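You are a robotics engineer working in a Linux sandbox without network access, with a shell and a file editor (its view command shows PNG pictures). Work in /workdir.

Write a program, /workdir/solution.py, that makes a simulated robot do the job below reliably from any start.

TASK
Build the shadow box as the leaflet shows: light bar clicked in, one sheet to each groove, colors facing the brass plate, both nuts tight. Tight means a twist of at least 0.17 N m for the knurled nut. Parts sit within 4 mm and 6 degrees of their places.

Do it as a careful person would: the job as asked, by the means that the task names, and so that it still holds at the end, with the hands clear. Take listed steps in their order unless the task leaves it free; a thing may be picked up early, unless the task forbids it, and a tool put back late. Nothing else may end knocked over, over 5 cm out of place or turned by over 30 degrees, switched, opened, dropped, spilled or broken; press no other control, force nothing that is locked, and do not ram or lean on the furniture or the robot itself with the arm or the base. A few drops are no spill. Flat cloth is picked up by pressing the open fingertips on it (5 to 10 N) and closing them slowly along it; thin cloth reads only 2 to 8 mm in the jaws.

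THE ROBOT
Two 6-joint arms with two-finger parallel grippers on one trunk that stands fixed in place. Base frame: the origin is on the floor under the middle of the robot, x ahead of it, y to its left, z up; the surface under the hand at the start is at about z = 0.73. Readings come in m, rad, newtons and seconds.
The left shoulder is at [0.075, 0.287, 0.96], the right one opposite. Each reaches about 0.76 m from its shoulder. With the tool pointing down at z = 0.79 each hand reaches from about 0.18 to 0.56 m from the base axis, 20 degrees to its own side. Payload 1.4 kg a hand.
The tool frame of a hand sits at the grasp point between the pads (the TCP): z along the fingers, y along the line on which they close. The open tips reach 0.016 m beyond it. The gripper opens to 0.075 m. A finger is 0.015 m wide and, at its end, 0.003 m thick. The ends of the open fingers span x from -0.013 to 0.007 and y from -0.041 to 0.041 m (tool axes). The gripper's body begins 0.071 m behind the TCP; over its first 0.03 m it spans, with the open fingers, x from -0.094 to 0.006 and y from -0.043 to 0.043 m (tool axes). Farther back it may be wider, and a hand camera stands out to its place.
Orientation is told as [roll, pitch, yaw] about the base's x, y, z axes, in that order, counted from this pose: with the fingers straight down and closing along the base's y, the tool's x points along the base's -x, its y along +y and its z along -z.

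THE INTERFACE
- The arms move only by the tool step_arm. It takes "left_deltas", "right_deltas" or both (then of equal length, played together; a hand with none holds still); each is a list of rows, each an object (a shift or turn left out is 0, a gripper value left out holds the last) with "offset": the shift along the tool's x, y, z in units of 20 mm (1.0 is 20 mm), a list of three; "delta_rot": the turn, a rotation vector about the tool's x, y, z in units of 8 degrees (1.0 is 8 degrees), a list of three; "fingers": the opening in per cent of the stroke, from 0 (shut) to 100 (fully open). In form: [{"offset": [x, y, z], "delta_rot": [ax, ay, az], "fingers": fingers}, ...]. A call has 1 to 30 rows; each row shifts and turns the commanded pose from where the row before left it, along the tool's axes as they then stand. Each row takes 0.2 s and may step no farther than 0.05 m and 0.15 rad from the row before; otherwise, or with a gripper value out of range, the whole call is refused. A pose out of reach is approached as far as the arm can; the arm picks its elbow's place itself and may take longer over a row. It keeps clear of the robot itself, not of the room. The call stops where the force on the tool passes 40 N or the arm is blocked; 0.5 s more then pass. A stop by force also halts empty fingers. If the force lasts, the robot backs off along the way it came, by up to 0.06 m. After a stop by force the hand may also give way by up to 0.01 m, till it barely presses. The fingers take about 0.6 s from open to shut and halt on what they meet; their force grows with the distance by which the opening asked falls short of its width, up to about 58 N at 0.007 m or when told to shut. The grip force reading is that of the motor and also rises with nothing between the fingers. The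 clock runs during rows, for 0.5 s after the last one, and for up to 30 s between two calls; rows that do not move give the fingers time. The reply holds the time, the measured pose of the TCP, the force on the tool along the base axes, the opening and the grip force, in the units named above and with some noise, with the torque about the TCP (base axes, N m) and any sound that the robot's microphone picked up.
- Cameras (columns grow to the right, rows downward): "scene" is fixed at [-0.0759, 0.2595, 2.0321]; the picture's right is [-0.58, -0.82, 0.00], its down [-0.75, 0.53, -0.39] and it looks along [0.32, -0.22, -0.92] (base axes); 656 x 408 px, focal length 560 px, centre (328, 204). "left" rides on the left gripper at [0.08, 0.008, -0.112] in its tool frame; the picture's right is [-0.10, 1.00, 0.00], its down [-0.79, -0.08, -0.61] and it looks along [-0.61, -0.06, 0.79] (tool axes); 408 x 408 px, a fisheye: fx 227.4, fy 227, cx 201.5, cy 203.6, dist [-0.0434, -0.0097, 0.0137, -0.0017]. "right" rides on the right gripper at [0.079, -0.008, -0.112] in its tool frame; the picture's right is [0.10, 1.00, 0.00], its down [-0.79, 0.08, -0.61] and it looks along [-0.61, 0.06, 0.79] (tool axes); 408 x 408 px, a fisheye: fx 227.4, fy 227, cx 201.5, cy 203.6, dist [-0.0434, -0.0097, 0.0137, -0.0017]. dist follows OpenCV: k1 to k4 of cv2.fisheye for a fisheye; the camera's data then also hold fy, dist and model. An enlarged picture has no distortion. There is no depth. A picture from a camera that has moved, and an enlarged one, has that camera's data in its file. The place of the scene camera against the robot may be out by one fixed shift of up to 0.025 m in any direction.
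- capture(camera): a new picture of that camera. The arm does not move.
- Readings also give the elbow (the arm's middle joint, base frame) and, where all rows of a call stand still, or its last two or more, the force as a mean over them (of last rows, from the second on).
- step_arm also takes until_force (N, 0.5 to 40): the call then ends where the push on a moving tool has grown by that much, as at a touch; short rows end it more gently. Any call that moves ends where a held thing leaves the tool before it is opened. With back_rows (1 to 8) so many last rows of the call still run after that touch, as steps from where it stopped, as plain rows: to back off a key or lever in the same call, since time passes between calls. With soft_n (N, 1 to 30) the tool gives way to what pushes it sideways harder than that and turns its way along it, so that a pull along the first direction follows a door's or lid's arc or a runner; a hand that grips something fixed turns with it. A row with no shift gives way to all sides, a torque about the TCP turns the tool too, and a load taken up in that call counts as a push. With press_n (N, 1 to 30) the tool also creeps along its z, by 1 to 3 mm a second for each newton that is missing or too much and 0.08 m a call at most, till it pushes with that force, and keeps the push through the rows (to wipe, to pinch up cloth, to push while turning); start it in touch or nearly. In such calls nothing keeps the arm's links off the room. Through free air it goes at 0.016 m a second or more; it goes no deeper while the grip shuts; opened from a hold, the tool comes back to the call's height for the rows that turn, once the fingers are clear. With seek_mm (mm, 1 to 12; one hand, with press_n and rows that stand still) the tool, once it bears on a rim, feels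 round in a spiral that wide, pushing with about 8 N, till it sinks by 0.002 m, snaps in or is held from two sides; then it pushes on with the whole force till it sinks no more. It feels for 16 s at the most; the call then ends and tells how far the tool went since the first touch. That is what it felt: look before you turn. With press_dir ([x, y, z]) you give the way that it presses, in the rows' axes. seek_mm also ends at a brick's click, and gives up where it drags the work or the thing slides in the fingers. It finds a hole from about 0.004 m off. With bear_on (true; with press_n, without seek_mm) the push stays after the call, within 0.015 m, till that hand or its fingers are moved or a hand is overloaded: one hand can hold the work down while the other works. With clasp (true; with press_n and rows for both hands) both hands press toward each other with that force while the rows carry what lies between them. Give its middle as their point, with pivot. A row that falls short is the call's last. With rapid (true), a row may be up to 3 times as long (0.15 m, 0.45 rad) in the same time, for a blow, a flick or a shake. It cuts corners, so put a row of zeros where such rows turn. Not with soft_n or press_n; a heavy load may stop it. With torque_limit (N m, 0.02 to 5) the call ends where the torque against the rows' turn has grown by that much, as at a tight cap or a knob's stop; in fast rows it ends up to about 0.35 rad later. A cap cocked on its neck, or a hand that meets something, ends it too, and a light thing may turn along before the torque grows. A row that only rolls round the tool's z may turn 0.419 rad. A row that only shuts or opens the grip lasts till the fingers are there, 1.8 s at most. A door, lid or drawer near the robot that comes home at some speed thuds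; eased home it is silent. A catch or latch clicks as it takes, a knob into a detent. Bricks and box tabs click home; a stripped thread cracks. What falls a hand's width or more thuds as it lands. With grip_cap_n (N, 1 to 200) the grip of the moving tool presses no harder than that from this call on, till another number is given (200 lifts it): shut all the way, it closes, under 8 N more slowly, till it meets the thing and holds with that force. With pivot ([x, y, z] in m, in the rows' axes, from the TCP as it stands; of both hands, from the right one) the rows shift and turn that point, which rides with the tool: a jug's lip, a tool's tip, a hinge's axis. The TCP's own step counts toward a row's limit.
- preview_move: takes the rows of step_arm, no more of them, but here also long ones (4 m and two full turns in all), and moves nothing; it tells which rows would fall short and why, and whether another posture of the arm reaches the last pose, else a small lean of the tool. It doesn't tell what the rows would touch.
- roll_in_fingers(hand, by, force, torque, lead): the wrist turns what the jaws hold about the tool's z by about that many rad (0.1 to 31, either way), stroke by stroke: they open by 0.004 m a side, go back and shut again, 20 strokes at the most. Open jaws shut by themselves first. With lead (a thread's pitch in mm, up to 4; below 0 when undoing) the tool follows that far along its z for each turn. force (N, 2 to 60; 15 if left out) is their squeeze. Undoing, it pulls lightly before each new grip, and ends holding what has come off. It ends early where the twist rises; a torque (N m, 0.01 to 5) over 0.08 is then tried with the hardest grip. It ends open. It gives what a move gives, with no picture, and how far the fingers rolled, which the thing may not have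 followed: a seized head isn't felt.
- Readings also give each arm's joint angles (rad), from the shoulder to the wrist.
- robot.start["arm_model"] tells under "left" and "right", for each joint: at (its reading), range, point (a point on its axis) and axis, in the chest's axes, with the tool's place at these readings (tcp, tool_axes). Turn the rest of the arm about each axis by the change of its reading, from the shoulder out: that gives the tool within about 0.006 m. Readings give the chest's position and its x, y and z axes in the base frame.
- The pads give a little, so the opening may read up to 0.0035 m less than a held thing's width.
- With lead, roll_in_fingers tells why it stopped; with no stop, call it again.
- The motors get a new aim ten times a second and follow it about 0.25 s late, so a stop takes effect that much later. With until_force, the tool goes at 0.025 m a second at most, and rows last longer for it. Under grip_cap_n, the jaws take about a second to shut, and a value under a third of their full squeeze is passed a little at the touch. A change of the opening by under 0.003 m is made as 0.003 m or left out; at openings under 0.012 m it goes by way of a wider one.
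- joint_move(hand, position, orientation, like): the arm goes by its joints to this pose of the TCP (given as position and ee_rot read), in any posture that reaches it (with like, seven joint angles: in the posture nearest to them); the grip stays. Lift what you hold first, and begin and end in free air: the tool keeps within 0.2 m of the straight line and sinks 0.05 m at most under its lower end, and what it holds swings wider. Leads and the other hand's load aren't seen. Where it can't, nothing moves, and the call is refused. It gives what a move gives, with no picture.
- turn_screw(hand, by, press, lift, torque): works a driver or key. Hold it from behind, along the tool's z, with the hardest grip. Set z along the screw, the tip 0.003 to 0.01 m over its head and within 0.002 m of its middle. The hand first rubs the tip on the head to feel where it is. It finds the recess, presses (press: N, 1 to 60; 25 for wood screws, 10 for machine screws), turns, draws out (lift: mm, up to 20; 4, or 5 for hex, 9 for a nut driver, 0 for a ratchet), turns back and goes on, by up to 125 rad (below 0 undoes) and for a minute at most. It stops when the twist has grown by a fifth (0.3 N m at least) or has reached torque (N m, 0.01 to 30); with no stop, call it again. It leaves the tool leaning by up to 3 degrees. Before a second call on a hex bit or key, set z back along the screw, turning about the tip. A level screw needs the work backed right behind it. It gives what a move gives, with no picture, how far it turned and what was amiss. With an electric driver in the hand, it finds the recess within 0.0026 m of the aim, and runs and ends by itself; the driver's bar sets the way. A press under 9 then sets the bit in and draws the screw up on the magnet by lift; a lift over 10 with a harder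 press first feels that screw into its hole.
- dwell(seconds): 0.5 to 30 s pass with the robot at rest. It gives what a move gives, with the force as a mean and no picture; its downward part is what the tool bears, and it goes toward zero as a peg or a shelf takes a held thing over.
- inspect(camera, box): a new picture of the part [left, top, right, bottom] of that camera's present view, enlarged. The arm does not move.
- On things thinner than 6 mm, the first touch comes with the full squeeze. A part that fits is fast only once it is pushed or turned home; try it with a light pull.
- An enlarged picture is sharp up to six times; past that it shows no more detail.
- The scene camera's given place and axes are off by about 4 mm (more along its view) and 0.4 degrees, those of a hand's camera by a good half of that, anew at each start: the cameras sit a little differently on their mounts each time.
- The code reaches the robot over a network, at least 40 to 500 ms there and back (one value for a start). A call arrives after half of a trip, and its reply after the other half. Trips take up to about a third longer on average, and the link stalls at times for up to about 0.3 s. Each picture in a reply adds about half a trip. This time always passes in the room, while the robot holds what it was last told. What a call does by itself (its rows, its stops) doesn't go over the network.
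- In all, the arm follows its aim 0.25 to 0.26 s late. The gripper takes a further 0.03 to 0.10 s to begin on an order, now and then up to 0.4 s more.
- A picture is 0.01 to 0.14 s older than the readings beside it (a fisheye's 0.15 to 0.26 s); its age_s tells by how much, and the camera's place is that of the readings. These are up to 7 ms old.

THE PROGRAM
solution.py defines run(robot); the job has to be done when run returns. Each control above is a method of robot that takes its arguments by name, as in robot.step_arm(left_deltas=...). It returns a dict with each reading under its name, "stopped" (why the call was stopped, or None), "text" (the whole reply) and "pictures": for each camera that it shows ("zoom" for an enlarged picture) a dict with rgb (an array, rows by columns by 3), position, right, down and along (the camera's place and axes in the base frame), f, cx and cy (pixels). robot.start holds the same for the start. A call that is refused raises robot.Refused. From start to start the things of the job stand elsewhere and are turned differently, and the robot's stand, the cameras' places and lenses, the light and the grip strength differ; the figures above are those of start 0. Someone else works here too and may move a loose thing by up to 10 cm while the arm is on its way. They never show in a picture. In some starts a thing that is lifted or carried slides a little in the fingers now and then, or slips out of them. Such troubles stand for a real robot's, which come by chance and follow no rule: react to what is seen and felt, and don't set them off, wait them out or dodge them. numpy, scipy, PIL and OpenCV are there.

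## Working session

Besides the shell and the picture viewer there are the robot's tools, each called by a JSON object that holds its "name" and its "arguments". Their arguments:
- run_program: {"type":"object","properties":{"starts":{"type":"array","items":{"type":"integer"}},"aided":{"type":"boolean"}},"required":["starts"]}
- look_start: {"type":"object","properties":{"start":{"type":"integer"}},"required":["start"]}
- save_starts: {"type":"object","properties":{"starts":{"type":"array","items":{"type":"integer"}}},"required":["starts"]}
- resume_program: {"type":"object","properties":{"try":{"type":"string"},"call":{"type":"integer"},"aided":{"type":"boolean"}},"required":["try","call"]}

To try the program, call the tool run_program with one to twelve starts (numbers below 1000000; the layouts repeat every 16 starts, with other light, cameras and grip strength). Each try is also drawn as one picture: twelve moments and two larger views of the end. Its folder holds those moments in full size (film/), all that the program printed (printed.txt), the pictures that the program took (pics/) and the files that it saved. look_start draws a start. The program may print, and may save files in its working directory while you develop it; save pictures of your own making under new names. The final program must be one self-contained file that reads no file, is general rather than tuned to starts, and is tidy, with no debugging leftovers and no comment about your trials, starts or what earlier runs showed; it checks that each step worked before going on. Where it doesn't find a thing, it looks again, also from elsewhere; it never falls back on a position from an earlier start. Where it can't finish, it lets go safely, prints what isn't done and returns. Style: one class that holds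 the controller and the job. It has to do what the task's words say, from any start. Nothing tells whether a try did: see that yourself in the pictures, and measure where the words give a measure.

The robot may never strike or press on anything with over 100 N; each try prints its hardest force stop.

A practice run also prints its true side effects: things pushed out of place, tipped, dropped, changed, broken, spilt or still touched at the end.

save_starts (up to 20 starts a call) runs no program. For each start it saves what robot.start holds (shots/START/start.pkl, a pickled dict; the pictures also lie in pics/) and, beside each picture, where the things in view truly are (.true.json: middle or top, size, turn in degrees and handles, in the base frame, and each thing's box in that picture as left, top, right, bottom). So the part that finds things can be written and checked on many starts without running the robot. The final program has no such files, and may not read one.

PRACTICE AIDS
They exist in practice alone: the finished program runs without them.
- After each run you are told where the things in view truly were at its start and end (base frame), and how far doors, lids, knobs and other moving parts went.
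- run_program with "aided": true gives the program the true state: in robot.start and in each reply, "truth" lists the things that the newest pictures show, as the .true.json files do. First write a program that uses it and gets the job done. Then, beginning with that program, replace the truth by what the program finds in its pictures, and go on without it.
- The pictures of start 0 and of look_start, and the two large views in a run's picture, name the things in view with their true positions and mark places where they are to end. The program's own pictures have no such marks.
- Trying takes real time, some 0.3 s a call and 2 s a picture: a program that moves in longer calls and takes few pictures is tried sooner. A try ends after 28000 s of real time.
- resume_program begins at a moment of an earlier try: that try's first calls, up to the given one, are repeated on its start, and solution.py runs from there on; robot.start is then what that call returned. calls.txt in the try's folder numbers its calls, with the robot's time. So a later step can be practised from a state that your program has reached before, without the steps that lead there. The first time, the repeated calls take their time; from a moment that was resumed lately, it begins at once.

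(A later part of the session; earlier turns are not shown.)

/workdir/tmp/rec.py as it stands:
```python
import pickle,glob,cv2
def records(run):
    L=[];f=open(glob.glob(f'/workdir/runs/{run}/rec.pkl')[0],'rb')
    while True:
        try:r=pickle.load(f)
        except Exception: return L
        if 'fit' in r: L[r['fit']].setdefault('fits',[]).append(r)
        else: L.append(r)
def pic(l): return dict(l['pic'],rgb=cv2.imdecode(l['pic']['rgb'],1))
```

```bash
cd /workdir; cat src/h_hold.py src/j_steps.py src/k_main.py; cat dev/build.sh; cat dev/dbg.py; cat tmp/s.sh tmp/l.sh
```

```text
    # ------------------------------------------------------------ taking hold

    def holds(self, hand, name):
        """Tells if the fingers' gap is the part's width, whichever way it is held."""
        form = self.parts[name].form
        closing = self.where(hand)[:3, 1] @ self.where(name)[:3, :3]
        width = np.ptp(form.corners[:, 2]) if abs(closing[2]) > 0.9 else form.width
        return max(width - 3.5 * MM, 0.6 * MM) < self.arms[hand].gap < width + 2 * MM

    def take_hold(self, hand, name, grasp, gap, way=Z):
        """Brings the open fingers round a part, looking twice on the way, and shuts them."""
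        self.grip(hand, gap)
        self.travel(hand, frame(0.035 * way) @ self.where(name) @ grasp)
        for height, doubt in ((0.022, 4), (0, 1)):
            self.loosen(name, spread(doubt, doubt, doubt / 4, yaw=doubt / 2))
            if not self.look(hand, name):
                raise Setback(f"the {name} is not where it was", name)
            self.glide(hand, frame(height * way) @ self.where(name) @ grasp, pace=0.008)
        self.grip(hand, 0)
        if not self.holds(hand, name):
            self.grip(hand, gap)
            raise Setback(f"the fingers have missed the {name}", name)

    def take_over(self, hand, name, grasp):
        """Enters a part as held: the pads have centred and squared it."""
        askew = twist_of(inverse(self.where(hand)) @ self.where(name) @ grasp)
        self.put(name, nudge(askew * (1, 0, 1, 0, 1, 0)) @ inverse(grasp), spread(), hand)
        self.loosen(name, spread(1, 0.3, 1, 0.5, 1.5, 1))
        self.unlearn(hand, WEIGHT, 0.0, 1.0)
        self.relax(hand)

    def attach(self, name, parent, doubt):
        self.put(name, inverse(self.where(parent)) @ self.where(name), doubt, parent)

    def relax(self, hand):
        """Takes the strain out of an arm that has been held back."""
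        self.play(hand, [self.arms[hand].joints])

    def rise(self, hand, height):
        """Goes straight up, as far as the arm reaches."""
        poses = [lifted(self.where(hand), h) for h in np.arange(height, 0.015, -0.01)]
        within = [pose for pose in poses if self.reaches(hand, pose, 0.04)]
        self.glide(hand, (within + poses[-1:])[0])

    def take(self, hand, name, plans, gap, height):
        """Picks a part up by the best of some plans (cost, grasp, place); returns the place."""
        self.begin(hand, name)
        here, plinth, held = self.where(name), self.where("plinth"), name in self.load(hand)
        if held:
            plans = [(0, inverse(self.parts[name].pose), place) for _, _, place in plans]
        options = [(cost, [pose @ grasp for pose in (here, lifted(here, 0.035), plinth @ place,
                                                     lifted(plinth @ place, height))][2 * held:])
                   for cost, grasp, place in plans]
        _, grasp, place = plans[self.best_pose(hand, options, gap - 6 * MM, [name])[0]]
        if not held:
            self.take_hold(hand, name, grasp, gap)
            self.take_over(hand, name, grasp)
            self.rise(hand, height)
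        return place

    # ------------------------------------------------------------ sliding things over the table

    def haul(self, hand, poses):
        """Moves against friction in short legs, each led by as much as the last was held back."""
        arm, last = self.arms[hand], self.where(hand)
        for pose in [*poses, poses[-1]]:
            count = int(np.linalg.norm((pose - last)[:3, 3]) / 0.022) + 1
            for k in range(count):
                lead = (arm.wish - arm.joints).clip(-0.15, 0.15)
                goal = self.joints_for(hand, between(last, pose, (k + 1) / count)) + 0.8 * lead
                self.play(hand, np.linspace(arm.wish, goal, 4)[1:], free=False)
            last = pose

    def drag(self, hand, name, grasp, poses):
        """Pinches a wall of a thing and slides the thing through these poses."""
        gap = self.parts[name].form.width + 5.5 * MM
        self.take_hold(hand, name, grasp, gap)
        self.attach(name, hand, spread(1, 1, 1, 1, 1, 1))
        try:
            self.haul(hand, [pose @ grasp for pose in poses])
        finally:
            pose = self.where(name)
            self.put(name, spot(*pose[:2, 3], TABLE, heading(pose)), spread(5, 5, yaw=4))
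            self.relax(hand)
            self.grip(hand, gap)
        self.rise(hand, 0.035)
        if not self.look(hand, name):
            raise Setback(f"the {name} has not come along", name)

    def face_plinth(self):
        """Turns the plinth's brass plate to the robot, where both hands reach all of it."""
        x, y, _ = self.middle
        goal = spot(max(0.28, x - 0.135), y - np.clip(y, -0.02, 0.02), TABLE, -np.pi / 2)
        for _ in range(5):
            self.find_plinth()
            pose = self.where("plinth")
            angle = wrap(heading(goal) - heading(pose))
            if abs(angle) < 6 * DEG and np.linalg.norm((pose - goal)[:3, 3]) < 0.015:
                return
            plans = []
            for hand in HANDS:
                ways = []
                for side, midway, share in product(both(1), (0.33, 0.36, 0.39, 0.42), (1, 0.5)):
                    grasp = pinch((-20 * side, 50.8, 21.5), np.pi / 2 * (1 - side))
                    poses = [spot(max(midway, x - 0.12), y, TABLE, heading(pose) + share * angle * k)
                             for k in np.linspace(0, 1, 9)] + [goal] * (share == 1)
                    ways.append((1 - share + abs(midway - pose[0, 3]), grasp, poses))
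                options = [(cost, [lifted(p @ grasp, 0.01) for p in (lifted(pose, 0.025), pose, *poses)])
                           for cost, grasp, poses in ways]
                number, cost = self.best_pose(hand, options, 0.028, ["plinth"])
                plans.append((cost, hand, *ways[number][1:]))
            _, hand, grasp, poses = min(plans, key=lambda plan: plan[0])
            self.park(OTHER[hand])
            self.drag(hand, "plinth", grasp, poses)
        raise Setback("the plinth does not turn", "plinth")

    def slide_tray(self, hand, distance):
        """Slides a hand's tray away from the robot by its rim, or toward it."""
        name = TRAYS[hand]
        self.begin(hand, name)
        start = self.where(name)
        goal = spot(distance) @ start
        grasps = [pinch((x, y, 5.5), yaw) for x in (0, -30, 30, -56, 56, -90, 90) for y in both(158.1)
                  for yaw in (0, np.pi)]
        options = [(abs(grasp[0, 3]) * 10 + 0.3 * (carry(start, grasp[:3, 3] * distance)[0] < start[0, 3])
                    + np.exp(-joint_room(self.joints_for(hand, goal @ grasp)) / (4 * DEG)),
                    [start @ grasp, lifted(start @ grasp, 0.035)]) for grasp in grasps]
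        grasp = grasps[self.best_pose(hand, options, 9 * MM, [name])[0]]
        try:
            self.drag(hand, name, grasp, [goal])
        finally:
            self.slid[hand] += (self.where(name) - start)[0, 3]

    def fetch_tray(self, hand, nearest):
        """Brings a tray to where its hand reaches the racks."""
        x = self.where(TRAYS[hand])[0, 3]
        if not nearest - 0.012 < x < 0.425:
            self.slide_tray(hand, np.clip(x, nearest, 0.41) - x)

    def return_trays(self):
        for hand in HANDS:
            while abs(self.slid[hand]) > 0.03:
                self.slide_tray(hand, -self.slid[hand])
        self.park_both()

    # ------------------------------------------------------------ the leaflet's steps

    def right_bar(self):
        """Takes the bar up from lying on its side, and hands it over with its lamps on top."""
        name = "light bar"
        if not self.load("right"):
            self.find_front("right", name)
        plans = [(tilt / 50 + x / 100, inverse(BAR.rests[1]) @ pinch((x, 0, 1.5), np.pi, tilt * DEG),
                  spot(0, 0, 0.19, -np.pi / 2) @ spin(X * 45 * DEG))
                 for x in (-30, 50) for tilt in (0, 10)]
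        self.travel("right", self.over(name, self.take("right", name, plans, 28 * MM, 0.04), 0))
        grasp = pinch((14, 0, 7), np.pi)
        self.take_hold("left", name, grasp, 20 * MM, self.where(name)[:3, 2])
        self.take_over("left", name, grasp)
        self.grip("right", 32 * MM)
        self.glide("right", self.where("right") @ spot(z=-0.04))
        self.park("right")

    def fit_bar(self):
        name = "light bar"
        if self.parts[name].parent != "left":
            self.begin("right", name)
            if self.parts[name].parent == "wood tray":
                self.fetch_tray("right", 0)
            if self.where(name)[2, 2] < 0.8:
                self.right_bar()
        hand = "left" if self.load("left") else "right"
        plans = [(tilt / 50 + abs(x) / 500, pinch((x, 0, 7), yaw, tilt * DEG),
                  spot(0, 35 * MM, 22 * MM, way))
                 for x in (-20, 0, 20) for yaw in (0, np.pi) for tilt in (0, 10, 20) for way in (0, np.pi)]
        place = self.take(hand, name, plans, 16 * MM, 0.04)
        self.bring(hand, name, place, 4.5 * MM, fan(45, 30) * HANDS[hand])
        self.enter(hand, name, place, 4.5 * MM)
        for force in (8, 14, 20, 26, 32):
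            self.press(hand, name, place, force)
            if "heard" in self.reply["text"]:
                break
        else:
            raise Setback("the light bar has not clicked")
        self.leave(hand, name, place, 14 * MM, spread(0.3, 0.3, 1))

    def take_side(self, hand, name, places):
        side = HANDS[hand]
        plans = [(abs(tilt) / 40 + k / 10, pinch((0, 21 * side, 110), 90 * DEG * side, tilt * DEG), place)
                 for tilt in (-10, 0, 10, 20, 30) for k, place in enumerate(places)]
        return self.take(hand, name, plans, 26 * MM, 0.05)

    def fit_side(self, hand):
        name, side = hand + " side", HANDS[hand]
        if hand == "right" and self.parts[name].parent in ("paper tray", "left"):
            halts = [spot(x * MM, y * MM, 26 * MM, -np.pi / 2) for x, y in ((0, 0), (0, -30), (-15, -40))]
            self.set_down("left", name, self.take_side("left", name, halts), 26 * MM)
        place = self.take_side(hand, name, [spot(-78.25 * MM * side, 0, 8 * MM, np.pi / 2 * (1 - side))])
        self.bring(hand, name, place, 18 * MM, fan(60, 60) * side)
        self.enter(hand, name, place, 18 * MM)
        for force in (4, 10, 20):
            if self.press(hand, name, place, force) < 1.5 * MM:
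                break
        self.leave(hand, name, place, 21 * MM, spread(0.3, 0.3, 0.3, 0.2, 0.7, 0.2))

    def sort_trays(self):
        for hand, nearest in (("left", 0.345), ("right", 0)):
            self.begin(hand, TRAYS[hand])
            self.fetch_tray(hand, nearest)
            self.sort_sheets(hand)

    def fit_sheet(self, name):
        hand = "left" if name in RACKED["left"] else "right"
        place = spot(0, (3 - list(SHEETS).index(name)) * 14 * MM, 26 * MM)
        plans = [(abs(x) / 500 + tilt / 200, pinch((x, 0, 100), np.pi / 2 * (1 - HANDS[hand]), tilt * DEG), place)
                 for x in (-30, -15, 0, 15, 30) for tilt in range(0, 41, 5)]
        self.take(hand, name, plans, 20 * MM, 0.122)
        self.bring(hand, name, place, 114 * MM, np.r_[fan(35, 30), fan(130, 15)] * HANDS[hand])
        self.enter(hand, name, place, 114 * MM)
        self.glide(hand, self.over(name, place, 1 * MM), pace=6 * MM, free=False)
        self.leave(hand, name, place, 7 * MM, spread(2, 0.5, 0.5, 0.3, 0.3, 0.3))

    def fit_lid(self):
        hand, name = "right", "lid"
        plans = [(abs(yaw % 180 - 90) / -300 + tilt / 30, pinch((0, 0, 21), yaw * DEG, tilt * DEG),
                  spot(z=140 * MM, yaw=way))
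                 for yaw in range(0, 360, 15) for tilt in (0, 10) for way in (0, np.pi)]
        place = self.take(hand, name, plans, 36 * MM, 0.05)
        self.bring(hand, name, place, 27 * MM, fan(-60, 60))
        self.enter(hand, name, place, 27 * MM)
        self.press(hand, name, place, 3)
        self.leave(hand, name, place, 34 * MM, spread(0.5, 0.5, 0.3, 0.2, 0.2, 0.3))

    def take_nut(self, hand, name, targets, yaws):
        """Picks a nut up, to be held over one of the targets with the hand turned one of these ways."""
        self.begin(hand, name)
        here, plinth = heading(self.where(name)), heading(self.where("plinth"))
        plans = [(0.1 * k, pinch((0, 0, 3), first * DEG - here),
                  spot(*np.array(target) * MM, 152 * MM, (last - first) * DEG + here - plinth))
                 for first in range(-90, 91, 15) for k, last in enumerate(yaws) for target in targets]
        return self.take(hand, name, plans, 32 * MM, 0.04)

    def start_nut(self, hand):
        """Slips a nut over a rod, down to where the thread begins."""
        name, side = NUTS[hand], HANDS[hand]
        if hand == "left" and self.parts[name].parent in (None, "wood tray", "right"):
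            halt = self.take_nut("right", name, [(-35, -35), (0, -42)], (60, 45, 75, 90))
            self.set_down("right", name, halt, 32 * MM)
        place = self.take_nut(hand, name, [(-99 * side, 0)], -side * np.array([45, 30, 60]))
        self.bring(hand, name, place, 15 * MM)
        self.enter(hand, name, place, 15 * MM)
        self.press(hand, name, place, 0)
        self.relax(hand)
        self.put(name, lifted(place, 6 * MM), spread(0.3, 0.3, 1), "plinth")
        self.grip(hand, 38 * MM)

    def round_nut(self, name, yaw):
        return frame(self.where(name)[:3, 3]) @ pinch((0, 0, 4), yaw)

    def sweep(self, hand, name):
        """The hand's turns, clockwise, for the longest stroke that it can make on a nut."""
        yaws = np.arange(105, -106, -7.5) * DEG - HANDS[hand] * 45 * DEG
        fine = [self.reaches(hand, self.round_nut(name, yaw), 0.06) for yaw in yaws]
        return max(np.split(yaws, np.flatnonzero(np.diff(fine)) + 1)[not fine[0]::2], key=len)

    def wind_back(self, hand, name, yaw):
        """Turns the open hand round a nut for a new stroke; returns the nut's height over the lid."""
        now = heading(self.where(hand) @ frame(rotation=DOWN))
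        now += 2 * np.pi * round((yaw - now - np.pi / 2) / (2 * np.pi))
        turns = np.linspace(now, yaw, int(abs(yaw - now) / 0.135) + 2)[1:]
        self.glide(hand, *[self.round_nut(name, a) for a in turns], pace=0.05)
        self.sight_nut(hand, name)
        self.glide(hand, self.round_nut(name, yaw))
        return self.parts[name].pose[2, 3] - self.parts["lid"].pose[2, 3] - 12 * MM

    def sight_nut(self, hand, name):
        self.loosen("plinth", spread(1.5, 1.5, yaw=1))
        self.loosen(name, spread(z=0.4))
        if not self.look(hand, name, *self.woodwork("plinth"), about=carry(self.where(name), 5 * NUT.corners),
                         strays=[("plinth", spread(6, 6, yaw=3))]):
            raise Setback(f"the {name} is not seen on its rod", "plinth")

    def stroke(self, hand, name, yaws):
        """Turns a nut on; returns the angle after which it was tight, if it was."""
        self.grip(hand, 0)
        start, tight = self.where(hand), False
        if self.holds(hand, name):
            try:
                self.glide(hand, *[self.round_nut(name, yaw) for yaw in yaws], pace=0.05,
                           free=False, torque_limit=0.25)
            except Setback:
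                tight = "torque" in self.reply["stopped"]
        angle = (heading(start) - heading(self.where(hand)) + 0.5) % (2 * np.pi) - 0.5
        self.relax(hand)
        self.grip(hand, 38 * MM)
        self.parts[name].pose = lifted(self.parts[name].pose, -angle / (2 * np.pi) * MM)
        return angle if tight else np.inf

    def screw(self, hand, slack=None):
        """Turns a nut till it is tight or, given a slack, till it stands so high over the lid."""
        name = NUTS[hand]
        yaws = self.sweep(hand, name)
        if np.linalg.norm((self.where(hand) - self.round_nut(name, 0))[:3, 3]) > 8 * MM:
            self.begin(hand, name)
            self.grip(hand, 38 * MM)
            self.travel(hand, lifted(self.round_nut(name, yaws[0]), 0.025))
            self.sight_nut(hand, name)
        for _ in range(int(70 / (yaws[0] - yaws[-1]))):
            height = self.wind_back(hand, name, yaws[0])
            if slack and height < slack or self.stroke(hand, name, yaws) < 0.5 and height < 1.5 * MM:
                self.rise(hand, 0.03)
                return
        raise Setback(f"the {name} does not come tight")

    # ------------------------------------------------------------ the whole job

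    def steps(self):
        return [("find the parts", self.survey),
                ("turn the plinth", self.face_plinth),
                ("click in the light bar", self.fit_bar),
                *[(f"set in the {hand} side", partial(self.fit_side, hand)) for hand in ("right", "left")],
                ("tell the sheets apart", self.sort_trays),
                *[(f"slide in the {name}", partial(self.fit_sheet, name)) for name in SHEETS],
                ("put on the lid", self.fit_lid),
                ("start the right nut", partial(self.start_nut, "right")),
                ("run down the right nut", partial(self.screw, "right", 1.8 * MM)),
                ("start the left nut", partial(self.start_nut, "left")),
                ("tighten the left nut", partial(self.screw, "left")),
                ("tighten the right nut", partial(self.screw, "right")),
                ("check the left nut", partial(self.screw, "left")),
                ("put the trays back", self.return_trays)]

    def recover(self, lost):
        """Notes what has to be looked for again after a setback."""
        for hand in HANDS:
            self.relax(hand)
            for name in self.load(hand):
                if not self.holds(hand, name):
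                    self.attach(name, None, spread())
                    lost += (name,)
        for name in lost:
            parent = self.parts[name].parent
            if parent in BASES:
                self.missing.add(parent)
            if parent is None or name in LOOSE and parent in TRAYS.values():
                self.missing.add(name)

    def attempt(self, step):
        """Tries a step a few times, and tells if it has worked."""
        lost = None
        for _ in range(5):
            try:
                if lost is not None:
                    self.recover(lost)
                step()
                return True
            except Setback as setback:
                print(f"Setback: {setback}.")
                lost = setback.lost
        return False

    def run(self):
        steps = self.steps()
        while steps and self.attempt(steps[0][1]):
            steps.pop(0)
        if steps:
            print("Not done: " + ", ".join(title for title, _ in steps) + ".")
        else:
            print("The shadow box is built.")


def run(robot):
    ShadowBoxJob(robot).run()
#!/bin/bash
# usage: dev/build.sh 'python line or file' [run_startN call] -> solution.py
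cd /workdir; cat src/[a-y]_*.py dev/dbg.py dev/devjob.py > solution.py
if [ -f "$1" ]; then cat "$1" >> solution.py; else echo "$1" >> solution.py; fi
if [ -n "$2" ]; then python3 -c "
import base64,zlib,glob
f=glob.glob('runs/$2/ck_$3.pkl')[0]
print('CK=%r'%base64.b64encode(zlib.compress(open(f,'rb').read())).decode())" >> solution.py; fi
python3 -m py_compile solution.py && echo built

np.set_printoptions(precision=2, suppress=True, linewidth=200)
def overlay(job, picture, fit=None, names=None, sc=2):
    im = cv2.resize(picture['rgb'][..., ::-1], None, fx=sc, fy=sc, interpolation=cv2.INTER_CUBIC)
    if fit is not None and hasattr(fit, 'marks'): m = fit.marks; hits = m.hits
    else:
        m = job.marks_on(picture, names); job.lay(picture, m); hits = np.ones(len(m.own))
    for p, h in zip(m.pixels, hits):
        cv2.circle(im, (int(p[0]*sc*16-8), int(p[1]*sc*16-8)), 7*sc, (0, 255, 0) if h > .4 else (0, 0, 255), -1, cv2.LINE_AA, 4)
    return im
def sheet(ims, name, n=4):
    ims = list(ims); ims += [ims[0]*0]*(-len(ims) % n)
    cv2.imwrite(name, np.vstack([np.hstack(ims[i:i+n]) for i in range(0, len(ims), n)]))
def show(pose): 
    t = twist_of(pose); return '%s %s' % (np.round(t[:3]/MM, 1), np.round(t[3:]/DEG, 2))
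def true_poses(truth):
    T = {}
    for t in truth:
        n = {'shadow box plinth': 'plinth', 'paper-cut tray': 'paper tray', 'woodwork tray': 'wood tray', 'grooved side': 'side', 'knurled nut': 'nut', 'shadow box lid': 'lid'}.get(t['name'], t['name'].replace(' paper-cut', ''))
        if 'foot_top_z' in t: T.setdefault(n, []).append(spot(*t['centre'][:2], t['foot_top_z'][0], t['yaw']*DEG) @ (BAR.rests[1] if n == 'light bar' and t.get('tilt', 0) > 45 else np.eye(4)))
    return T
def form_of(n):
    return PAPER_TRAY if n == 'paper tray' else WOOD_TRAY if n == 'wood tray' else dict(plinth=PLINTH, side=SIDE, nut=NUT, lid=LID, bar=BAR).get(n.split()[-1], SHEET)
def seed_truth(job, truth):
    T = true_poses(truth)
    for n in ['plinth', 'paper tray', 'wood tray', 'lid', 'light bar']: job.put(n, T[n][0], spread(1, 1, .2, yaw=.5), form=form_of(n))
    for n, p in zip(('left side', 'right side'), sorted(T['side'], key=lambda p: p[0, 3])): job.put(n, inverse(job.where('paper tray')) @ p, spread(1, 1, .2, .2, .5, .5), 'paper tray', SIDE)
    for n, p in zip(('right nut', 'left nut'), T['nut']): job.put(n, p, spread(1, 1, .2), form=NUT)
    for h in HANDS:
        for n in RACKED[h]: job.put(n, inverse(job.where(TRAYS[h])) @ T[n][0], spread(1, 2, .3, 2, .1, .5), TRAYS[h], SHEET)
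    job.middle = np.mean([job.where(t)[:3, 3] for t in TRAYS.values()], axis=0); x, y, _ = job.middle
    job.furniture["leaflet"] = [(x + 0.225, y - 0.3, 0), (x + 0.5, y + 0.3, 1.0)]; job.missing = set()
    for n in LOOSE: job.attach(n, 'wood tray', spread(1, 1, .2, yaw=.5))
#!/bin/bash
# s.sh RUN [pattern]: summary of a batch
for d in $(ls -dv /workdir/runs/$1_start*); do echo "--${d##*start}: $(grep '^==' $d/log.txt | grep -v recovery | tail -1 | cut -c4-) $(tail -1 $d/log.txt | cut -c1-12)"; grep -E "${2:-^!!|FAIL|NONE|step_arm: [^h]|thud|\?\?}" $d/log.txt | sed 's/  */ /g; s/; the commanded pose is now the measured one//; s/\[ /[/g' | cut -c1-${W:-130} | uniq | head -${N:-8}; done
#!/bin/bash
# l.sh RUN_START [grep pattern] : short log
cut -c1-${W:-200} /workdir/runs/${1/_/_start}/log.txt | sed 's/  */ /g; s/\[ /[/g; s/ \]/]/g' | grep -E "${2:-.}"
```

```bash
cd /workdir; cat dev/devjob.py; cat tmp/ed.py; sed -n 1,200p tmp/dry.py | head -90
```

```text
import pickle, time, traceback, base64, zlib, re
LOG = open('log.txt', 'w'); REC = open('rec.pkl', 'wb')
def say(*a): print(*a, file=LOG, flush=True)
class Counted:
    def __init__(self, robot, n=0): self.r = robot; self.n = n; self.start = robot.start; self.Refused = robot.Refused; self.t = 0; self.truth = []; self.known = {}; self.watch(robot.start)
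    def watch(self, r):
        if not r.get('truth'): return
        self.truth = r['truth']; T = {}
        for t in r['truth']: T.setdefault(t['name'], []).append(np.r_[np.array(t['centre']) / MM, t.get('yaw', 0)])
        for n, ps in T.items():
            old = self.known.setdefault(n, [])
            for p in ps:
                if not any(np.linalg.norm((p - q)[:3]) < 6 for q in old[-40:] if len(ps) > 1 or 'nut' in n or 'side' in n or q is old[-1]):
                    if old: say('   truth#%d %s %s' % (self.n, n, np.round(p).astype(int)))
                    old.append(p)
    def __getattr__(self, name):
        f = getattr(self.r, name)
        def call(**k):
            self.n += 1
            r = f(**k); self.t = r.get('t', self.t)
            extra = [l for l in r['text'].split('\n') if l.strip() and not re.match(r'(t:|left_|right_|chest|left joints|right joints|picture|camera|stops so far)', l)]
            if name not in ('inspect', 'capture') and extra: say('   #%d %s: %s' % (self.n, name, ' | '.join(extra)[:600]))
            self.watch(r)
            return r
        return call
class Dev(ShadowBoxJob):
    missing = set(); done = 0; aims = None; tag = 'start'; shots = 0
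    def __init__(self, robot, ck=None):
        if ck is None: super().__init__(Counted(robot)); return
        d = pickle.loads(zlib.decompress(base64.b64decode(ck)))
        self.robot = Counted(robot, d.pop('calls')); self.__dict__.update(d); self.shots = 0
        for n, p in self.parts.items(): p.form = form_of(n)
        self.note(robot.start) if 'left_position' in robot.start else None
    def check(self, tag):
        d = {k: v for k, v in self.__dict__.items() if k not in ('robot', 'parts', 'reply', 'lenses')}
        d['parts'] = {n: SimpleNamespace(**{**vars(p), 'form': None}) for n, p in self.parts.items()}
        d['lenses'] = {n: dict(l, rgb=np.zeros(l['rgb'].shape[:2], bool)) for n, l in self.lenses.items()}
        d['calls'] = self.robot.n
        pickle.dump(d, open('ck_%d.pkl' % self.robot.n, 'wb')); say('== %s: checkpoint %d t=%.0f cpu=%.0f' % (tag, self.robot.n, self.robot.t, time.process_time()))
    def steps(self):
        def wrapped(title, step):
            def f():
                self.tag = title.split(' the ')[-1]; self.aims = None
                try: step()
                except Setback as e: say('!! %s: %s @%s' % (self.tag, e, '>'.join(l.name for l in traceback.extract_tb(e.__traceback__)[1:]))); self.peek(); raise
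                self.done += 1; self.peek(False); self.check(title)
            return f
        return [(t, wrapped(t, s)) for t, s in super().steps()][self.done:STOP]
    def peek(self, tell=True):
        if PEEK:
            self.robot.capture(camera='scene'); T = true_poses(self.robot.truth); out = []
            for n in self.parts:
                ps = T.get(n) or T.get(n.split()[-1])
                if ps:
                    d = min((p - self.where(n) for p in ps), key=lambda d: np.linalg.norm(d[:3, 3]))[:3, 3] / MM
                    if np.linalg.norm(d) > 14: out.append('%s %s' % (n, np.round(d)))
            if out and tell: say('   ?? model off:', *out)
    def recover(self, lost):
        self.check('before recovery %s' % (lost,)); self.aims = None
        try: super().recover(lost)
        except Setback as e: say('!! recovery: %s' % e); raise
    def develop(self, hand, picture):
        self.shots += 1
        pickle.dump(dict(number=self.shots - 1, cam=hand, pic=dict(picture, rgb=cv2.imencode('.png', picture['rgb'])[1]), tag=self.tag, r={k: v for k, v in self.reply.items() if k not in ('pictures', 'text', 'truth')}, truth=self.robot.truth, call=self.robot.n, state=self.snapshot()), REC); REC.flush()
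        return dict(super().develop(hand, picture), number=self.shots - 1)
    def match(self, picture, names):
        f = super().match(picture, names); f.number = picture['number']; f.names = names; self.tried.append(f)
        pickle.dump(dict(fit=picture['number'], names=names, q=f.quality, px=f.marks.pixels if f.count else None, hits=f.marks.hits if f.count else None), REC)
        return f
    tried = []
    def pick_out(self, hand, name, *a):
        Dev.tried = []; r = super().pick_out(hand, name, *a); p = r.start[1][name] @ nudge(r.change[self.parts[name].index:][:6]) if r else np.eye(4)
        say(' pick[%d] %s %s %s' % (r.number if r else -1, hand, name, 'at %s %.0f' % (np.round(p[:3, 3] / MM), heading(p) / DEG) if r and r.likeness > LIKELY else 'NONE'), ' '.join('%.2f' % max(f.likeness, g.likeness) for f, g in zip(self.tried[::2], self.tried[1::2]))); return r
    def find_front(self, hand, name):
        super().find_front(hand, name); say(' front[%d] %s %s' % (self.shots - 1, name, heading(self.where(name)) // DEG), [(round(f.evidence), round(f.likeness, 2)) for f in self.tried[-2:]])
    def see(self, picture, *names, **k):
        h = picture['hand']; before = {n: inverse(self.where(h)) @ self.where(n) for n in names[:2]}; Dev.tried = []
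        r = super().see(picture, *names, **k); f = max(self.tried, key=lambda f: f.quality)
        say(' see[%d] %s q%s n%d s%.1f%s' % (picture['number'], h, '/'.join('%.2f' % f.quality for f in self.tried), f.count, f.surprise, '' if r else ' FAIL'),
            '; '.join('%s %s' % (n, show(inverse(before[n]) @ inverse(self.where(h)) @ self.where(n))) for n in before), ' '.join('%.2f/%d' % (f.marks.hits[f.marks.part == k].sum() / max(1, (f.marks.part == k).sum()), (f.marks.part == k).sum()) for k in range(len(names))) if f.count and len(names) > 1 else '')
        if self.aims and r: say('      rel', show(inverse(self.where('plinth') @ self.aims[1]) @ self.where(self.aims[0])))
        return r
    def bring(self, hand, name, place, *a): self.aims = name, place; super().bring(hand, name, place, *a)
    def off_place(self, name, place): say('   off', name, show(inverse(self.where('plinth') @ place) @ self.where(name))); return super().off_place(name, place)
    def sort_sheets(self, hand):
        super().sort_sheets(hand); say(' sorted', [(n, round(self.parts[n].pose[1, 3] / MM)) for n in RACKED[hand]])
    def watch(self, hand, *a):
        r = super().watch(hand, *a); say(' watch', hand, r, round(heading(self.where(hand) @ frame(rotation=DOWN)) / DEG)); return r
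    def grip(self, hand, gap, **k):
        g = super().grip(hand, gap, **k); say(' grip %s %.1f -> %.1f (%.0f N)' % (hand, gap / MM, g / MM, self.reply[hand + '_grip_force'])); return g
    def play(self, hand, path, *a, **k):
        try: super().play(hand, path, *a, **k)
        finally:
            arm = self.arms[hand]
            say(' move#%d %s rows %d at %s lag %s F %s Tz %.2f gap %.1f' % (self.robot.n, hand, len(path), np.round(self.where(hand)[:3, 3] / MM).astype(int), np.round(self.err(hand, self.true_tool(hand, arm.wish)[0]), 1), arm.force, self.reply[hand + '_torque'][2], arm.gap / MM))
    def snapshot(self):
        return dict(mount={h: a.mount for h, a in self.arms.items()}, cov=self.covariance.astype(np.float32), errors={h: a.errors.copy() for h, a in self.arms.items()},
            parts={n: (p.index, p.pose.copy(), p.parent) for n, p in self.parts.items()}, furniture=self.furniture, missing=set(self.missing))
    def err(self, hand, pose):
        a = self.where(hand); return np.r_[(a[:3, 3] - pose[:3, 3]) / MM, twist_of(a @ inverse(pose))[3:] / DEG]
def P(p, yaw=0, tilt=0, lean=0): return frame(p, pointing(yaw * DEG, tilt * DEG, lean * DEG))
CK = None; STOP = None; PEEK = True
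def body(j): j.run()
def run(robot):
    j = Dev(robot, CK)
    try: body(j)
    except Exception: tb = traceback.format_exc().split('\n'); say('!! ERROR', ' '.join([l.split()[-1] for l in tb if 'File' in l] + tb[-2:])); print(tb[-2]); j.check('fail')
    REC.flush(); say('end t=%.0f' % j.robot.t)
import os;os.chdir('/workdir')
def sub(f,a,b,c=1):
    s=open(f).read(); assert a in s,(f,a); open(f,'w').write(s.replace(a,b,c))
def cut(f,a,b,new):
    s=open(f).read();i=s.index(a);k=s.index(b,i) if b else len(s);open(f,'w').write(s[:i]+new+s[k:])
import sys;sys.path.insert(0,'tmp')
from feas import *
import traceback
class Dry(ShadowBoxJob):
    target='moon'
    def play(self,hand,path,free=True,**k):
        a=self.arms[hand];room=min(map(joint_room,path[1:] or path)) if isinstance(path,list) else min(map(joint_room,path))
        if room<.02: self.out.append('!room %s %s %.0f j%d'%(self.stage,hand,room/DEG,1+np.argmin(np.min([np.minimum(q-JOINT_LOW,JOINT_HIGH-q) for q in path],0))))
        self.rows+=len(path);self.calls+=1
        a.joints=a.wish=np.clip(path[-1],JOINT_LOW,JOINT_HIGH);self.reply=dict(text='heard: snap')
    def grip(self,hand,gap,**k):
        self.calls+=1
        self.arms[hand].gap=gap if gap else self.parts[self.target].form.width-.001
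        return self.arms[hand].gap
    def either_way(self,*a): pass
    def adopt(self,*a): pass
    def holds(self,*a): return True
    def take_hold(self,hand,name,grasp,gap,*a):
        self.target=name;super().take_hold(hand,name,grasp,gap,*a)
        c=self.gauge(hand,gap,ignore=[name])(self.arms[hand].joints)
        if c<.001 and name!='left nut':self.out.append('!tight %s %.1f'%(name,c/MM))
        if V and 'tray' in name: self.out.append('%s at %s'%(name,np.round(grasp[:2,3]/MM)))
    def let_go(self,hand,name,place,gap,*a):
        c=self.gauge(hand,gap,laden=False)(self.arms[hand].joints)
        if c<.000 and name!='left nut':self.out.append('!tight release %s %.1f'%(name,c/MM))
        super().let_go(hand,name,place,gap,*a)
    def stroke(self,hand,name,yaws):
        self.target=name;super().stroke(hand,name,yaws);self.parts[name].pose=lifted(self.parts[name].pose,-.005)
        if (yaws[0]-yaws[-1])/DEG<130:self.out.append('sweep %.0f'%((yaws[0]-yaws[-1])/DEG))
        return 0
    def look(self,*a,**k): self.pics+=1;return True
    def survey(self): self.find_front('right' if self.where('plinth')[1,3]<0 else 'left','plinth');self.hover('left' if self.where('plinth')[1,3]<0 else 'right',self.where('plinth')[:3,3]);self.park_both()
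    def sort_sheets(self,hand): self.watch(hand, np.vstack([carry(self.where(name), SHEET_BORDER) for name in RACKED[hand]]), fan(0,45))
    def watch(self,hand,points,yaw):
        t=time.time();r=super().watch(hand,points,yaw);p=self.where(hand);e=self.camera(hand)[0][:3,3]
        d=points.mean(0)-e
        if V or not r:self.out.append('%s'%self.stage[:4]+(' %.0f/%.0f/%.0f/%.1f'%(np.arctan2(d[1],d[0])/DEG,np.arcsin(-unit(d)[2])/DEG,100*np.linalg.norm(d),self.in_sight(points,e,hand).mean()) if r else ' none'))
        return r
V='-v' in sys.argv
def make(s):
    j=world(s%16);j.__class__=Dry;j.out=[];j.rows=j.calls=j.pics=0;j.stage=''
    if s>=16:
        r=np.random.default_rng(s)
        for a in j.arms.values():a.errors[:18]=r.normal(size=18)*ARM_SPREAD[:18]*.8
    return j
if __name__=='__main__':
  for s in [int(a) for a in sys.argv[1:] if a[0]!='-']:
    j=make(s);t=time.time()
    for title,f in j.steps():
        j.stage=title.split(' the ')[-1]
        try:f()
        except Setback as e:
            j.out.append('FAIL %s: %s @%s'%(j.stage,e,[l.name for l in traceback.extract_tb(e.__traceback__)][1:-1]));break
    print('%d: rows %d %.0fs'%(s,j.rows,time.time()-t),*dict.fromkeys(j.out),sep=' | ',flush=True)
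```

```bash
cd /workdir; for s in 027_9 028_18 028_22 028_19; do echo "-- $s"; W=110 tmp/l.sh $s 'off light bar|heard|^!!' | head -24 | cut -c1-90; done
```

```text
-- 027_9
 off light bar [-2.1 -0.7 10.6] [-0.03 0.08 -0.24]
 off light bar [0.7 -0.4 8.1] [0.01 -0.2 0.16]
 off light bar [0.4 -0.3 1.3] [-0.14 0.1 0.04]
 off light bar [0. 0.3 0.7] [0.09 0.2 0.15]
 #98 step_arm: heard: snap
 off light bar [0.1 0.8 -0.5] [0.1 0.32 0.15]
 off light bar [0.4 -0.2 0.1] [0.06 0.14 0.07]
 off light bar [0.4 -0. 0.5] [0. 0. 0.]
!! moon: the moon is not in its place @fit_sheet>leave>confirm
!! moon: the moon is not seen over its place @fit_sheet>bring>bring>sight_load>sight
!! moon: the right arm finds no free way @fit_sheet>begin>park>travel>route
!! moon: the right arm finds no free way @fit_sheet>begin>park>travel>route
!! moon: the right arm finds no free way @fit_sheet>begin>park>travel>route
-- 028_18
 off light bar [0.7 -0.2 7.3] [-0.01 -0.32 -0.2]
 off light bar [0.4 0.6 1.6] [0.1 -0.09 -0.31]
 #127 step_arm: heard: snap
 off light bar [0.2 -0.2 0.] [-0.01 0.08 -0.3]
 off light bar [0.4 0.2 0.2] [0.01 0.03 -0.08]
 off light bar [0.2 0. 0.6] [0. 0. -0.]
!! fir: the fir is not seen over its place @fit_sheet>leave>sight_load>sight
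!! fir: the fir is not seen over its place @fit_sheet>bring>bring>sight_load>sight
!! fir: the fir is not seen over its place @fit_sheet>bring>bring>sight_load>sight
!! fir: the fir is not seen over its place @fit_sheet>bring>bring>sight_load>sight
!! fir: the fir is not seen over its place @fit_sheet>bring>bring>sight_load>sight
-- 028_22
!! plinth: the left arm has stopped: stopped in row 3 (left hand): the held thing left the
!! light bar: the light bar is not where it was @fit_bar>take>take_hold
!! light bar: the light bar is not where it was @fit_bar>right_bar>take>take_hold
 off light bar [0.6 -1.7 7.8] [-0.44 -0.04 0.14]
 off light bar [-0.3 -0.9 8.5] [-0.14 0. -0.03]
 off light bar [-1.6 0.3 3.9] [0.21 0.34 -0.04]
 off light bar [0.3 -0.2 7.9] [-0.14 -0.11 -0.03]
 off light bar [0.6 0.2 1.4] [0.26 0.11 0.08]
 off light bar [0.3 -0.8 0.4] [-0.03 0.18 0.19]
 #166 step_arm: heard: snap
 off light bar [-0.7 -1.4 -1.2] [-0.14 0.52 0.18]
 off light bar [-0.1 0.3 -1.4] [-0.18 0.32 0.17]
 off light bar [0.3 -0.1 0.7] [0. 0. 0.]
!! left side: the left side does not go in @fit_side>enter
!! moon: the moon is not in its place @fit_sheet>leave>confirm
!! moon: the moon is not in its place @fit_sheet>leave>confirm
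!! moon: the moon is not in its place @fit_sheet>leave>confirm
!! moon: the moon is not in its place @fit_sheet>leave>confirm
!! moon: the moon is not in its place @fit_sheet>leave>confirm
-- 028_19
!! light bar: the light bar is not where it was @fit_bar>right_bar>take>take_hold
!! light bar: the fingers have missed the light bar @fit_bar>right_bar>take>take_hold
!! light bar: the fingers have missed the light bar @fit_bar>right_bar>take>take_hold
!! light bar: the fingers have missed the light bar @fit_bar>right_bar>take>take_hold
!! light bar: the light bar is not where it was @fit_bar>right_bar>take>take_hold
```

```bash
cd /workdir; W=150 tmp/l.sh 028_18 '.' | awk '/back board: checkpoint/{f=1} f' | grep -vE 'grip|truth' | head -70 | cut -c1-125
```

```text
== slide in the back board: checkpoint 271 t=414 cpu=36
 move#272 right rows 21 at [208 -439 1018] lag [-1.5 1.1 -2.4 0.3 0.2 -0.] F [0.8 -0.6 1.1] Tz 0.00 gap 6.7
 move#274 left rows 20 at [298 287 885] lag [-1.2 0. 0.2 0. 0.2 -0.1] F [-0.4 -0.8 0.2] Tz -0.01 gap 20.6
 see[121] left q0.84 n225 s1.3 moon [3.7 -1.3 -0.5] [-0.22 -0.03 -0.38] 
 move#276 left rows 6 at [299 282 872] lag [0.7 -0.8 0.5 0.1 -0. 0.1] F [0.2 0.2 0.6] Tz -0.01 gap 20.6
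 see[122] left q0.87 n173 s0.7 moon [-0.4 0.1 -0.1] [0.03 -0.07 0.17] 
 move#278 left rows 7 at [299 284 850] lag [0.6 0.7 0.5 -0.2 -0. 0.] F [-0.5 -0.5 0.5] Tz 0.01 gap 20.6
 move#280 left rows 1 at [299 284 850] lag [-0.1 -0.1 0.1 0. -0. 0.] F [-0.6 0.2 -0.5] Tz -0.01 gap 1.4
 move#281 left rows 15 at [298 284 971] lag [-0.9 0.2 -1.5 -0. 0.3 0.] F [-0.2 -0.3 -1.5] Tz 0.02 gap 1.4
 move#282 left rows 19 at [310 -27 1001] lag [-0.4 0.5 0.4 0. 0. -0.] F [-0.4 1.5 -1.5] Tz 0.03 gap 1.4
 move#284 right rows 18 at [215 -181 989] lag [0.6 0.8 0.6 -0.2 -0.1 0.2] F [-0.4 0.3 0.6] Tz -0.07 gap 75.1
 watch right True
 see[123] right q0.57/0.61/0.65 n925 s2.2 moon [-0.5 -2.4 0.7] [0.25 -0.01 -0.89]; plinth [-0.5 -0.2 0.3] [0.3 -0.07 0.13] 0.
 rel [-0.1 -2.2 129.6] [-0.13 0.07 -1.03]
 see[124] left q0.35/0.26/0.81 n731 s3.5 moon [-1.7 0.1 -0.3] [0.02 0.16 0.86]; plinth [0.8 -3. -0.2] [-0.11 0.07 -0.23] 0.83
 rel [-2.9 0.7 129.5] [0.01 0.16 0.05]
 move#287 left rows 5 at [307 -30 995] lag [-0.4 -0.9 1.7 -0.3 -0.2 -0.1] F [1.7 -1.1 -0.5] Tz 0.00 gap 1.4
 see[125] right q0.79 n1024 s4.2 moon [-1.1 1.1 -0.2] [0.15 0.2 0.73]; plinth [-1.8 2.1 0.1] [0.02 0.02 0.97] 0.79/244 0.76/5
 rel [2.6 -1.1 122.4] [0.27 -0.17 -0.3]
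 see[126] left q0.80 n761 s5.3 moon [0.4 -0.3 -0.1] [-0.11 -0.14 -0.38]; plinth [1.8 -1.1 0.4] [-0.05 -0.12 -0.56] 0.85/138 0
 rel [1.3 -0.4 121.9] [0.21 -0.18 -0.12]
 move#290 left rows 4 at [311 -29 991] lag [1.2 -0.2 0.6 -0.3 -0.1 0.1] F [-0.1 -0.5 0.8] Tz 0.03 gap 1.4
 off moon [0.7 1.3 118.1] [0.1 -0.25 0.14]
 move#291 left rows 5 at [310 -29 981] lag [0.8 -0.3 -0. -0.2 -0.1 0.1] F [2.4 -2. 1.] Tz -0.01 gap 1.4
 off moon [0.8 0.7 108.] [0.03 -0.2 0.12]
 move#292 left rows 18 at [310 -31 874] lag [0.1 -1.5 0.3 -0.1 -0. 0.] F [-0.6 0.5 0.8] Tz -0.02 gap 1.4
 see[127] right q0.77 n1110 s1.2 moon [-0.1 0.2 0.] [-0.01 0.05 -0.]; plinth [-0.3 -0.1 -0.2] [-0.01 0.01 0.16] 0.90/46 0.62/
 rel [2.1 0.3 1.6] [-0.01 -0.08 -0.16]
 see[128] left q0.84 n742 s2.9 moon [-0.1 1.1 0.2] [0.48 0.03 0.01]; plinth [-0.9 0.6 -0.1] [0.04 -0.02 -0.04] 0.90/75 0.91/2
 rel [2.9 0.8 2.] [0.43 -0.02 -0.1]
 off moon [2.9 0.8 2.] [0.43 -0.02 -0.1]
 move#295 left rows 1 at [310 -32 875] lag [0.5 -0.4 0.6 -0.1 0. -0.1] F [0.7 -0.5 -0.9] Tz 0.01 gap 1.4
 move#297 left rows 8 at [310 -31 915] lag [-0. 0.5 0.1 -0.2 -0.2 -0.1] F [0.2 -1.1 -1.] Tz -0.03 gap 6.7
 see[129] right q0.78 n1135 s1.1 moon [0.1 0.1 0.1] [-0.14 0.06 -0.05]; plinth [0.1 -0.1 -0.1] [0. 0. 0.01] 0.97/61 0.61/307 
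 rel [-0. 0.2 0.2] [-0.14 0.06 -0.05]
 see[130] left q0.82 n915 s3.3 moon [-0.4 1.3 1.] [0.65 -0. -0.18]; plinth [-0.5 0.6 0.5] [0.03 0.03 -0.13] 0.96/149 0.88/258
 rel [0. 0.9 0.6] [0.48 0.02 -0.11]
 off moon [0. 0.9 0.6] [0.48 0.02 -0.11]
 move#300 right rows 18 at [209 -441 1021] lag [-1.4 -1.1 1. 0.1 -0.2 -0.3] F [-0.6 0.9 -1.8] Tz 0.01 gap 75.1
== slide in the moon: checkpoint 301 t=471 cpu=40
 move#303 left rows 15 at [425 288 884] lag [0.3 -0.9 -1.8 0.1 0.1 0.1] F [2.6 -0.9 -0.2] Tz 0.03 gap 19.7
 see[131] left q0.74 n226 s0.8 fir [1.8 -1.5 -0.2] [-0.26 -0.04 -0.19] 
 move#305 left rows 5 at [424 285 873] lag [0.3 -1.4 1.1 0.1 0. -0.3] F [0.1 0.2 0.8] Tz 0.01 gap 19.7
 see[132] left q0.72 n226 s1.1 fir [0.8 0.3 0.] [-0.04 0.04 -0.34] 
 move#307 left rows 7 at [424 287 850] lag [-0.8 1.6 0.3 0. 0.2 0.1] F [0.6 -0.8 1.2] Tz 0.01 gap 19.7
 move#309 left rows 1 at [424 287 850] lag [0.2 -0.2 0.3 0. -0.1 0.1] F [0.8 -0.6 0.] Tz 0.09 gap 1.4
 move#310 left rows 15 at [425 287 969] lag [0.7 0.1 -3.3 -0. -0.1 0.1] F [-0.2 -0.1 -1.3] Tz 0.02 gap 1.4
 move#311 left rows 19 at [293 -24 996] lag [-2.9 2.6 -4. 0.7 0.8 -0.4] F [-0.5 2.3 -0.6] Tz -0.03 gap 1.4
 move#313 right rows 21 at [288 -210 988] lag [0.3 -0.2 0.1 -0.3 0.1 0.2] F [0.6 0.3 0.3] Tz 0.00 gap 75.1
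 watch right True
 see[133] right q0.57/0.77 n812 s1.5 fir [4.3 1.1 -0.6] [-0.13 -1.89 0.2]; plinth [0.8 0.5 -1.] [0.03 -0.05 -0.04] 0.78/181 0
 rel [-0.2 -4.2 125.2] [-0.95 -1.12 -0.14]
 see[134] left q0.73/0.80/0.76 n646 s1.2 fir [-0.9 0.1 -0.8] [0.12 -0.14 -0.16]; plinth [0.1 0.2 -0.1] [0.03 0.07 -0.21] 0.83
 rel [-1.4 -4.3 124.5] [-0.85 -1.33 -0.09]
 move#316 left rows 5 at [296 -28 997] lag [0.5 -0.3 4. -0.8 -0.3 -0.] F [-0.7 1.1 -1.] Tz -0.04 gap 1.4
 see[135] right q0.81 n735 s0.9 fir [0.2 0. -0.3] [0.08 -0.08 -0.06]; plinth [0. -0.2 -0.1] [-0. -0.01 0.05] 0.82/123 0.83/54
 rel [1.9 1.2 124.9] [0.37 -0.82 -0.14]
 see[136] left q0.73/0.78/0.73 n647 s1.8 fir [-0.9 -0.1 0.1] [-0.05 0.36 0.02]; plinth [-0.1 -0. 0.] [-0.04 -0. -0.15] 0.82/1
 rel [1.1 1. 125.] [0.36 -0.47 0.03]
 move#319 left rows 5 at [297 -28 989] lag [0.8 -0.7 -0.6 -0.3 -0.1 0.1] F [-0.1 -0.9 0.2] Tz -0.03 gap 1.4
 off fir [1.3 0.8 117.] [0.08 -0.31 0.06]
 move#320 left rows 5 at [297 -28 984] lag [0.8 -0.2 4.1 -0.4 -0.2 0.2] F [1.3 -2.8 1.8] Tz 0.00 gap 1.4
 off fir [0.9 1.1 112.2] [0.19 -0.41 0.2]
 move#321 left rows 4 at [296 -28 990] lag [-0.1 -0.2 0.8 -0.2 -0.1 -0.1] F [-1.4 2.6 -0.7] Tz -0.01 gap 1.4
 off fir [0.5 -0.1 118.3] [0.06 -0.18 -0.13]
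 move#322 left rows 5 at [296 -28 983] lag [0.4 -0.6 3.9 -0.1 -0.2 -0.2] F [1.6 -1.6 1.5] Tz -0.03 gap 1.4
 off fir [0.7 0.6 111.9] [0.16 -0.06 -0.22]
 move#323 left rows 18 at [297 -56 926] lag [1. -28.6 53.4 -8.5 -2.9 -0.7] F [-2.9 -0.2 21.1] Tz 0.13 gap 1.7
 see[137] right q0.27/0.28/0.27 n852 s2.1 FAIL fir [-0. 0. -0.] [-0. 0. 0.]; plinth [0. 0. 0.] [0. -0. -0.] 0.28/163 0.58/156
 see[138] left q0.22/0.39/0.23 n526 s2.8 FAIL fir [-0. 0. 0.] [0. -0. 0.]; plinth [-0. 0. 0.] [0. -0. -0.] 0.39/104 0.76/87 0
```

```bash
cd /workdir; python3 tmp/w.py 3 1.0 028_18=129,135,136; W=200 tmp/l.sh 028_18 'truth' | tail -8
```

```text
 truth#338 fir paper-cut [305 0 958 -88]
 truth#346 fir paper-cut [189 417 977 39]
 truth#354 fir paper-cut [305 0 959 -88]
 truth#362 fir paper-cut [188 417 977 39]
 truth#370 fir paper-cut [305 0 959 -88]
 truth#378 fir paper-cut [189 416 976 39]
 truth#386 fir paper-cut [312 0 958 -86]
 truth#386 back board [319 -38 817 -90]
```

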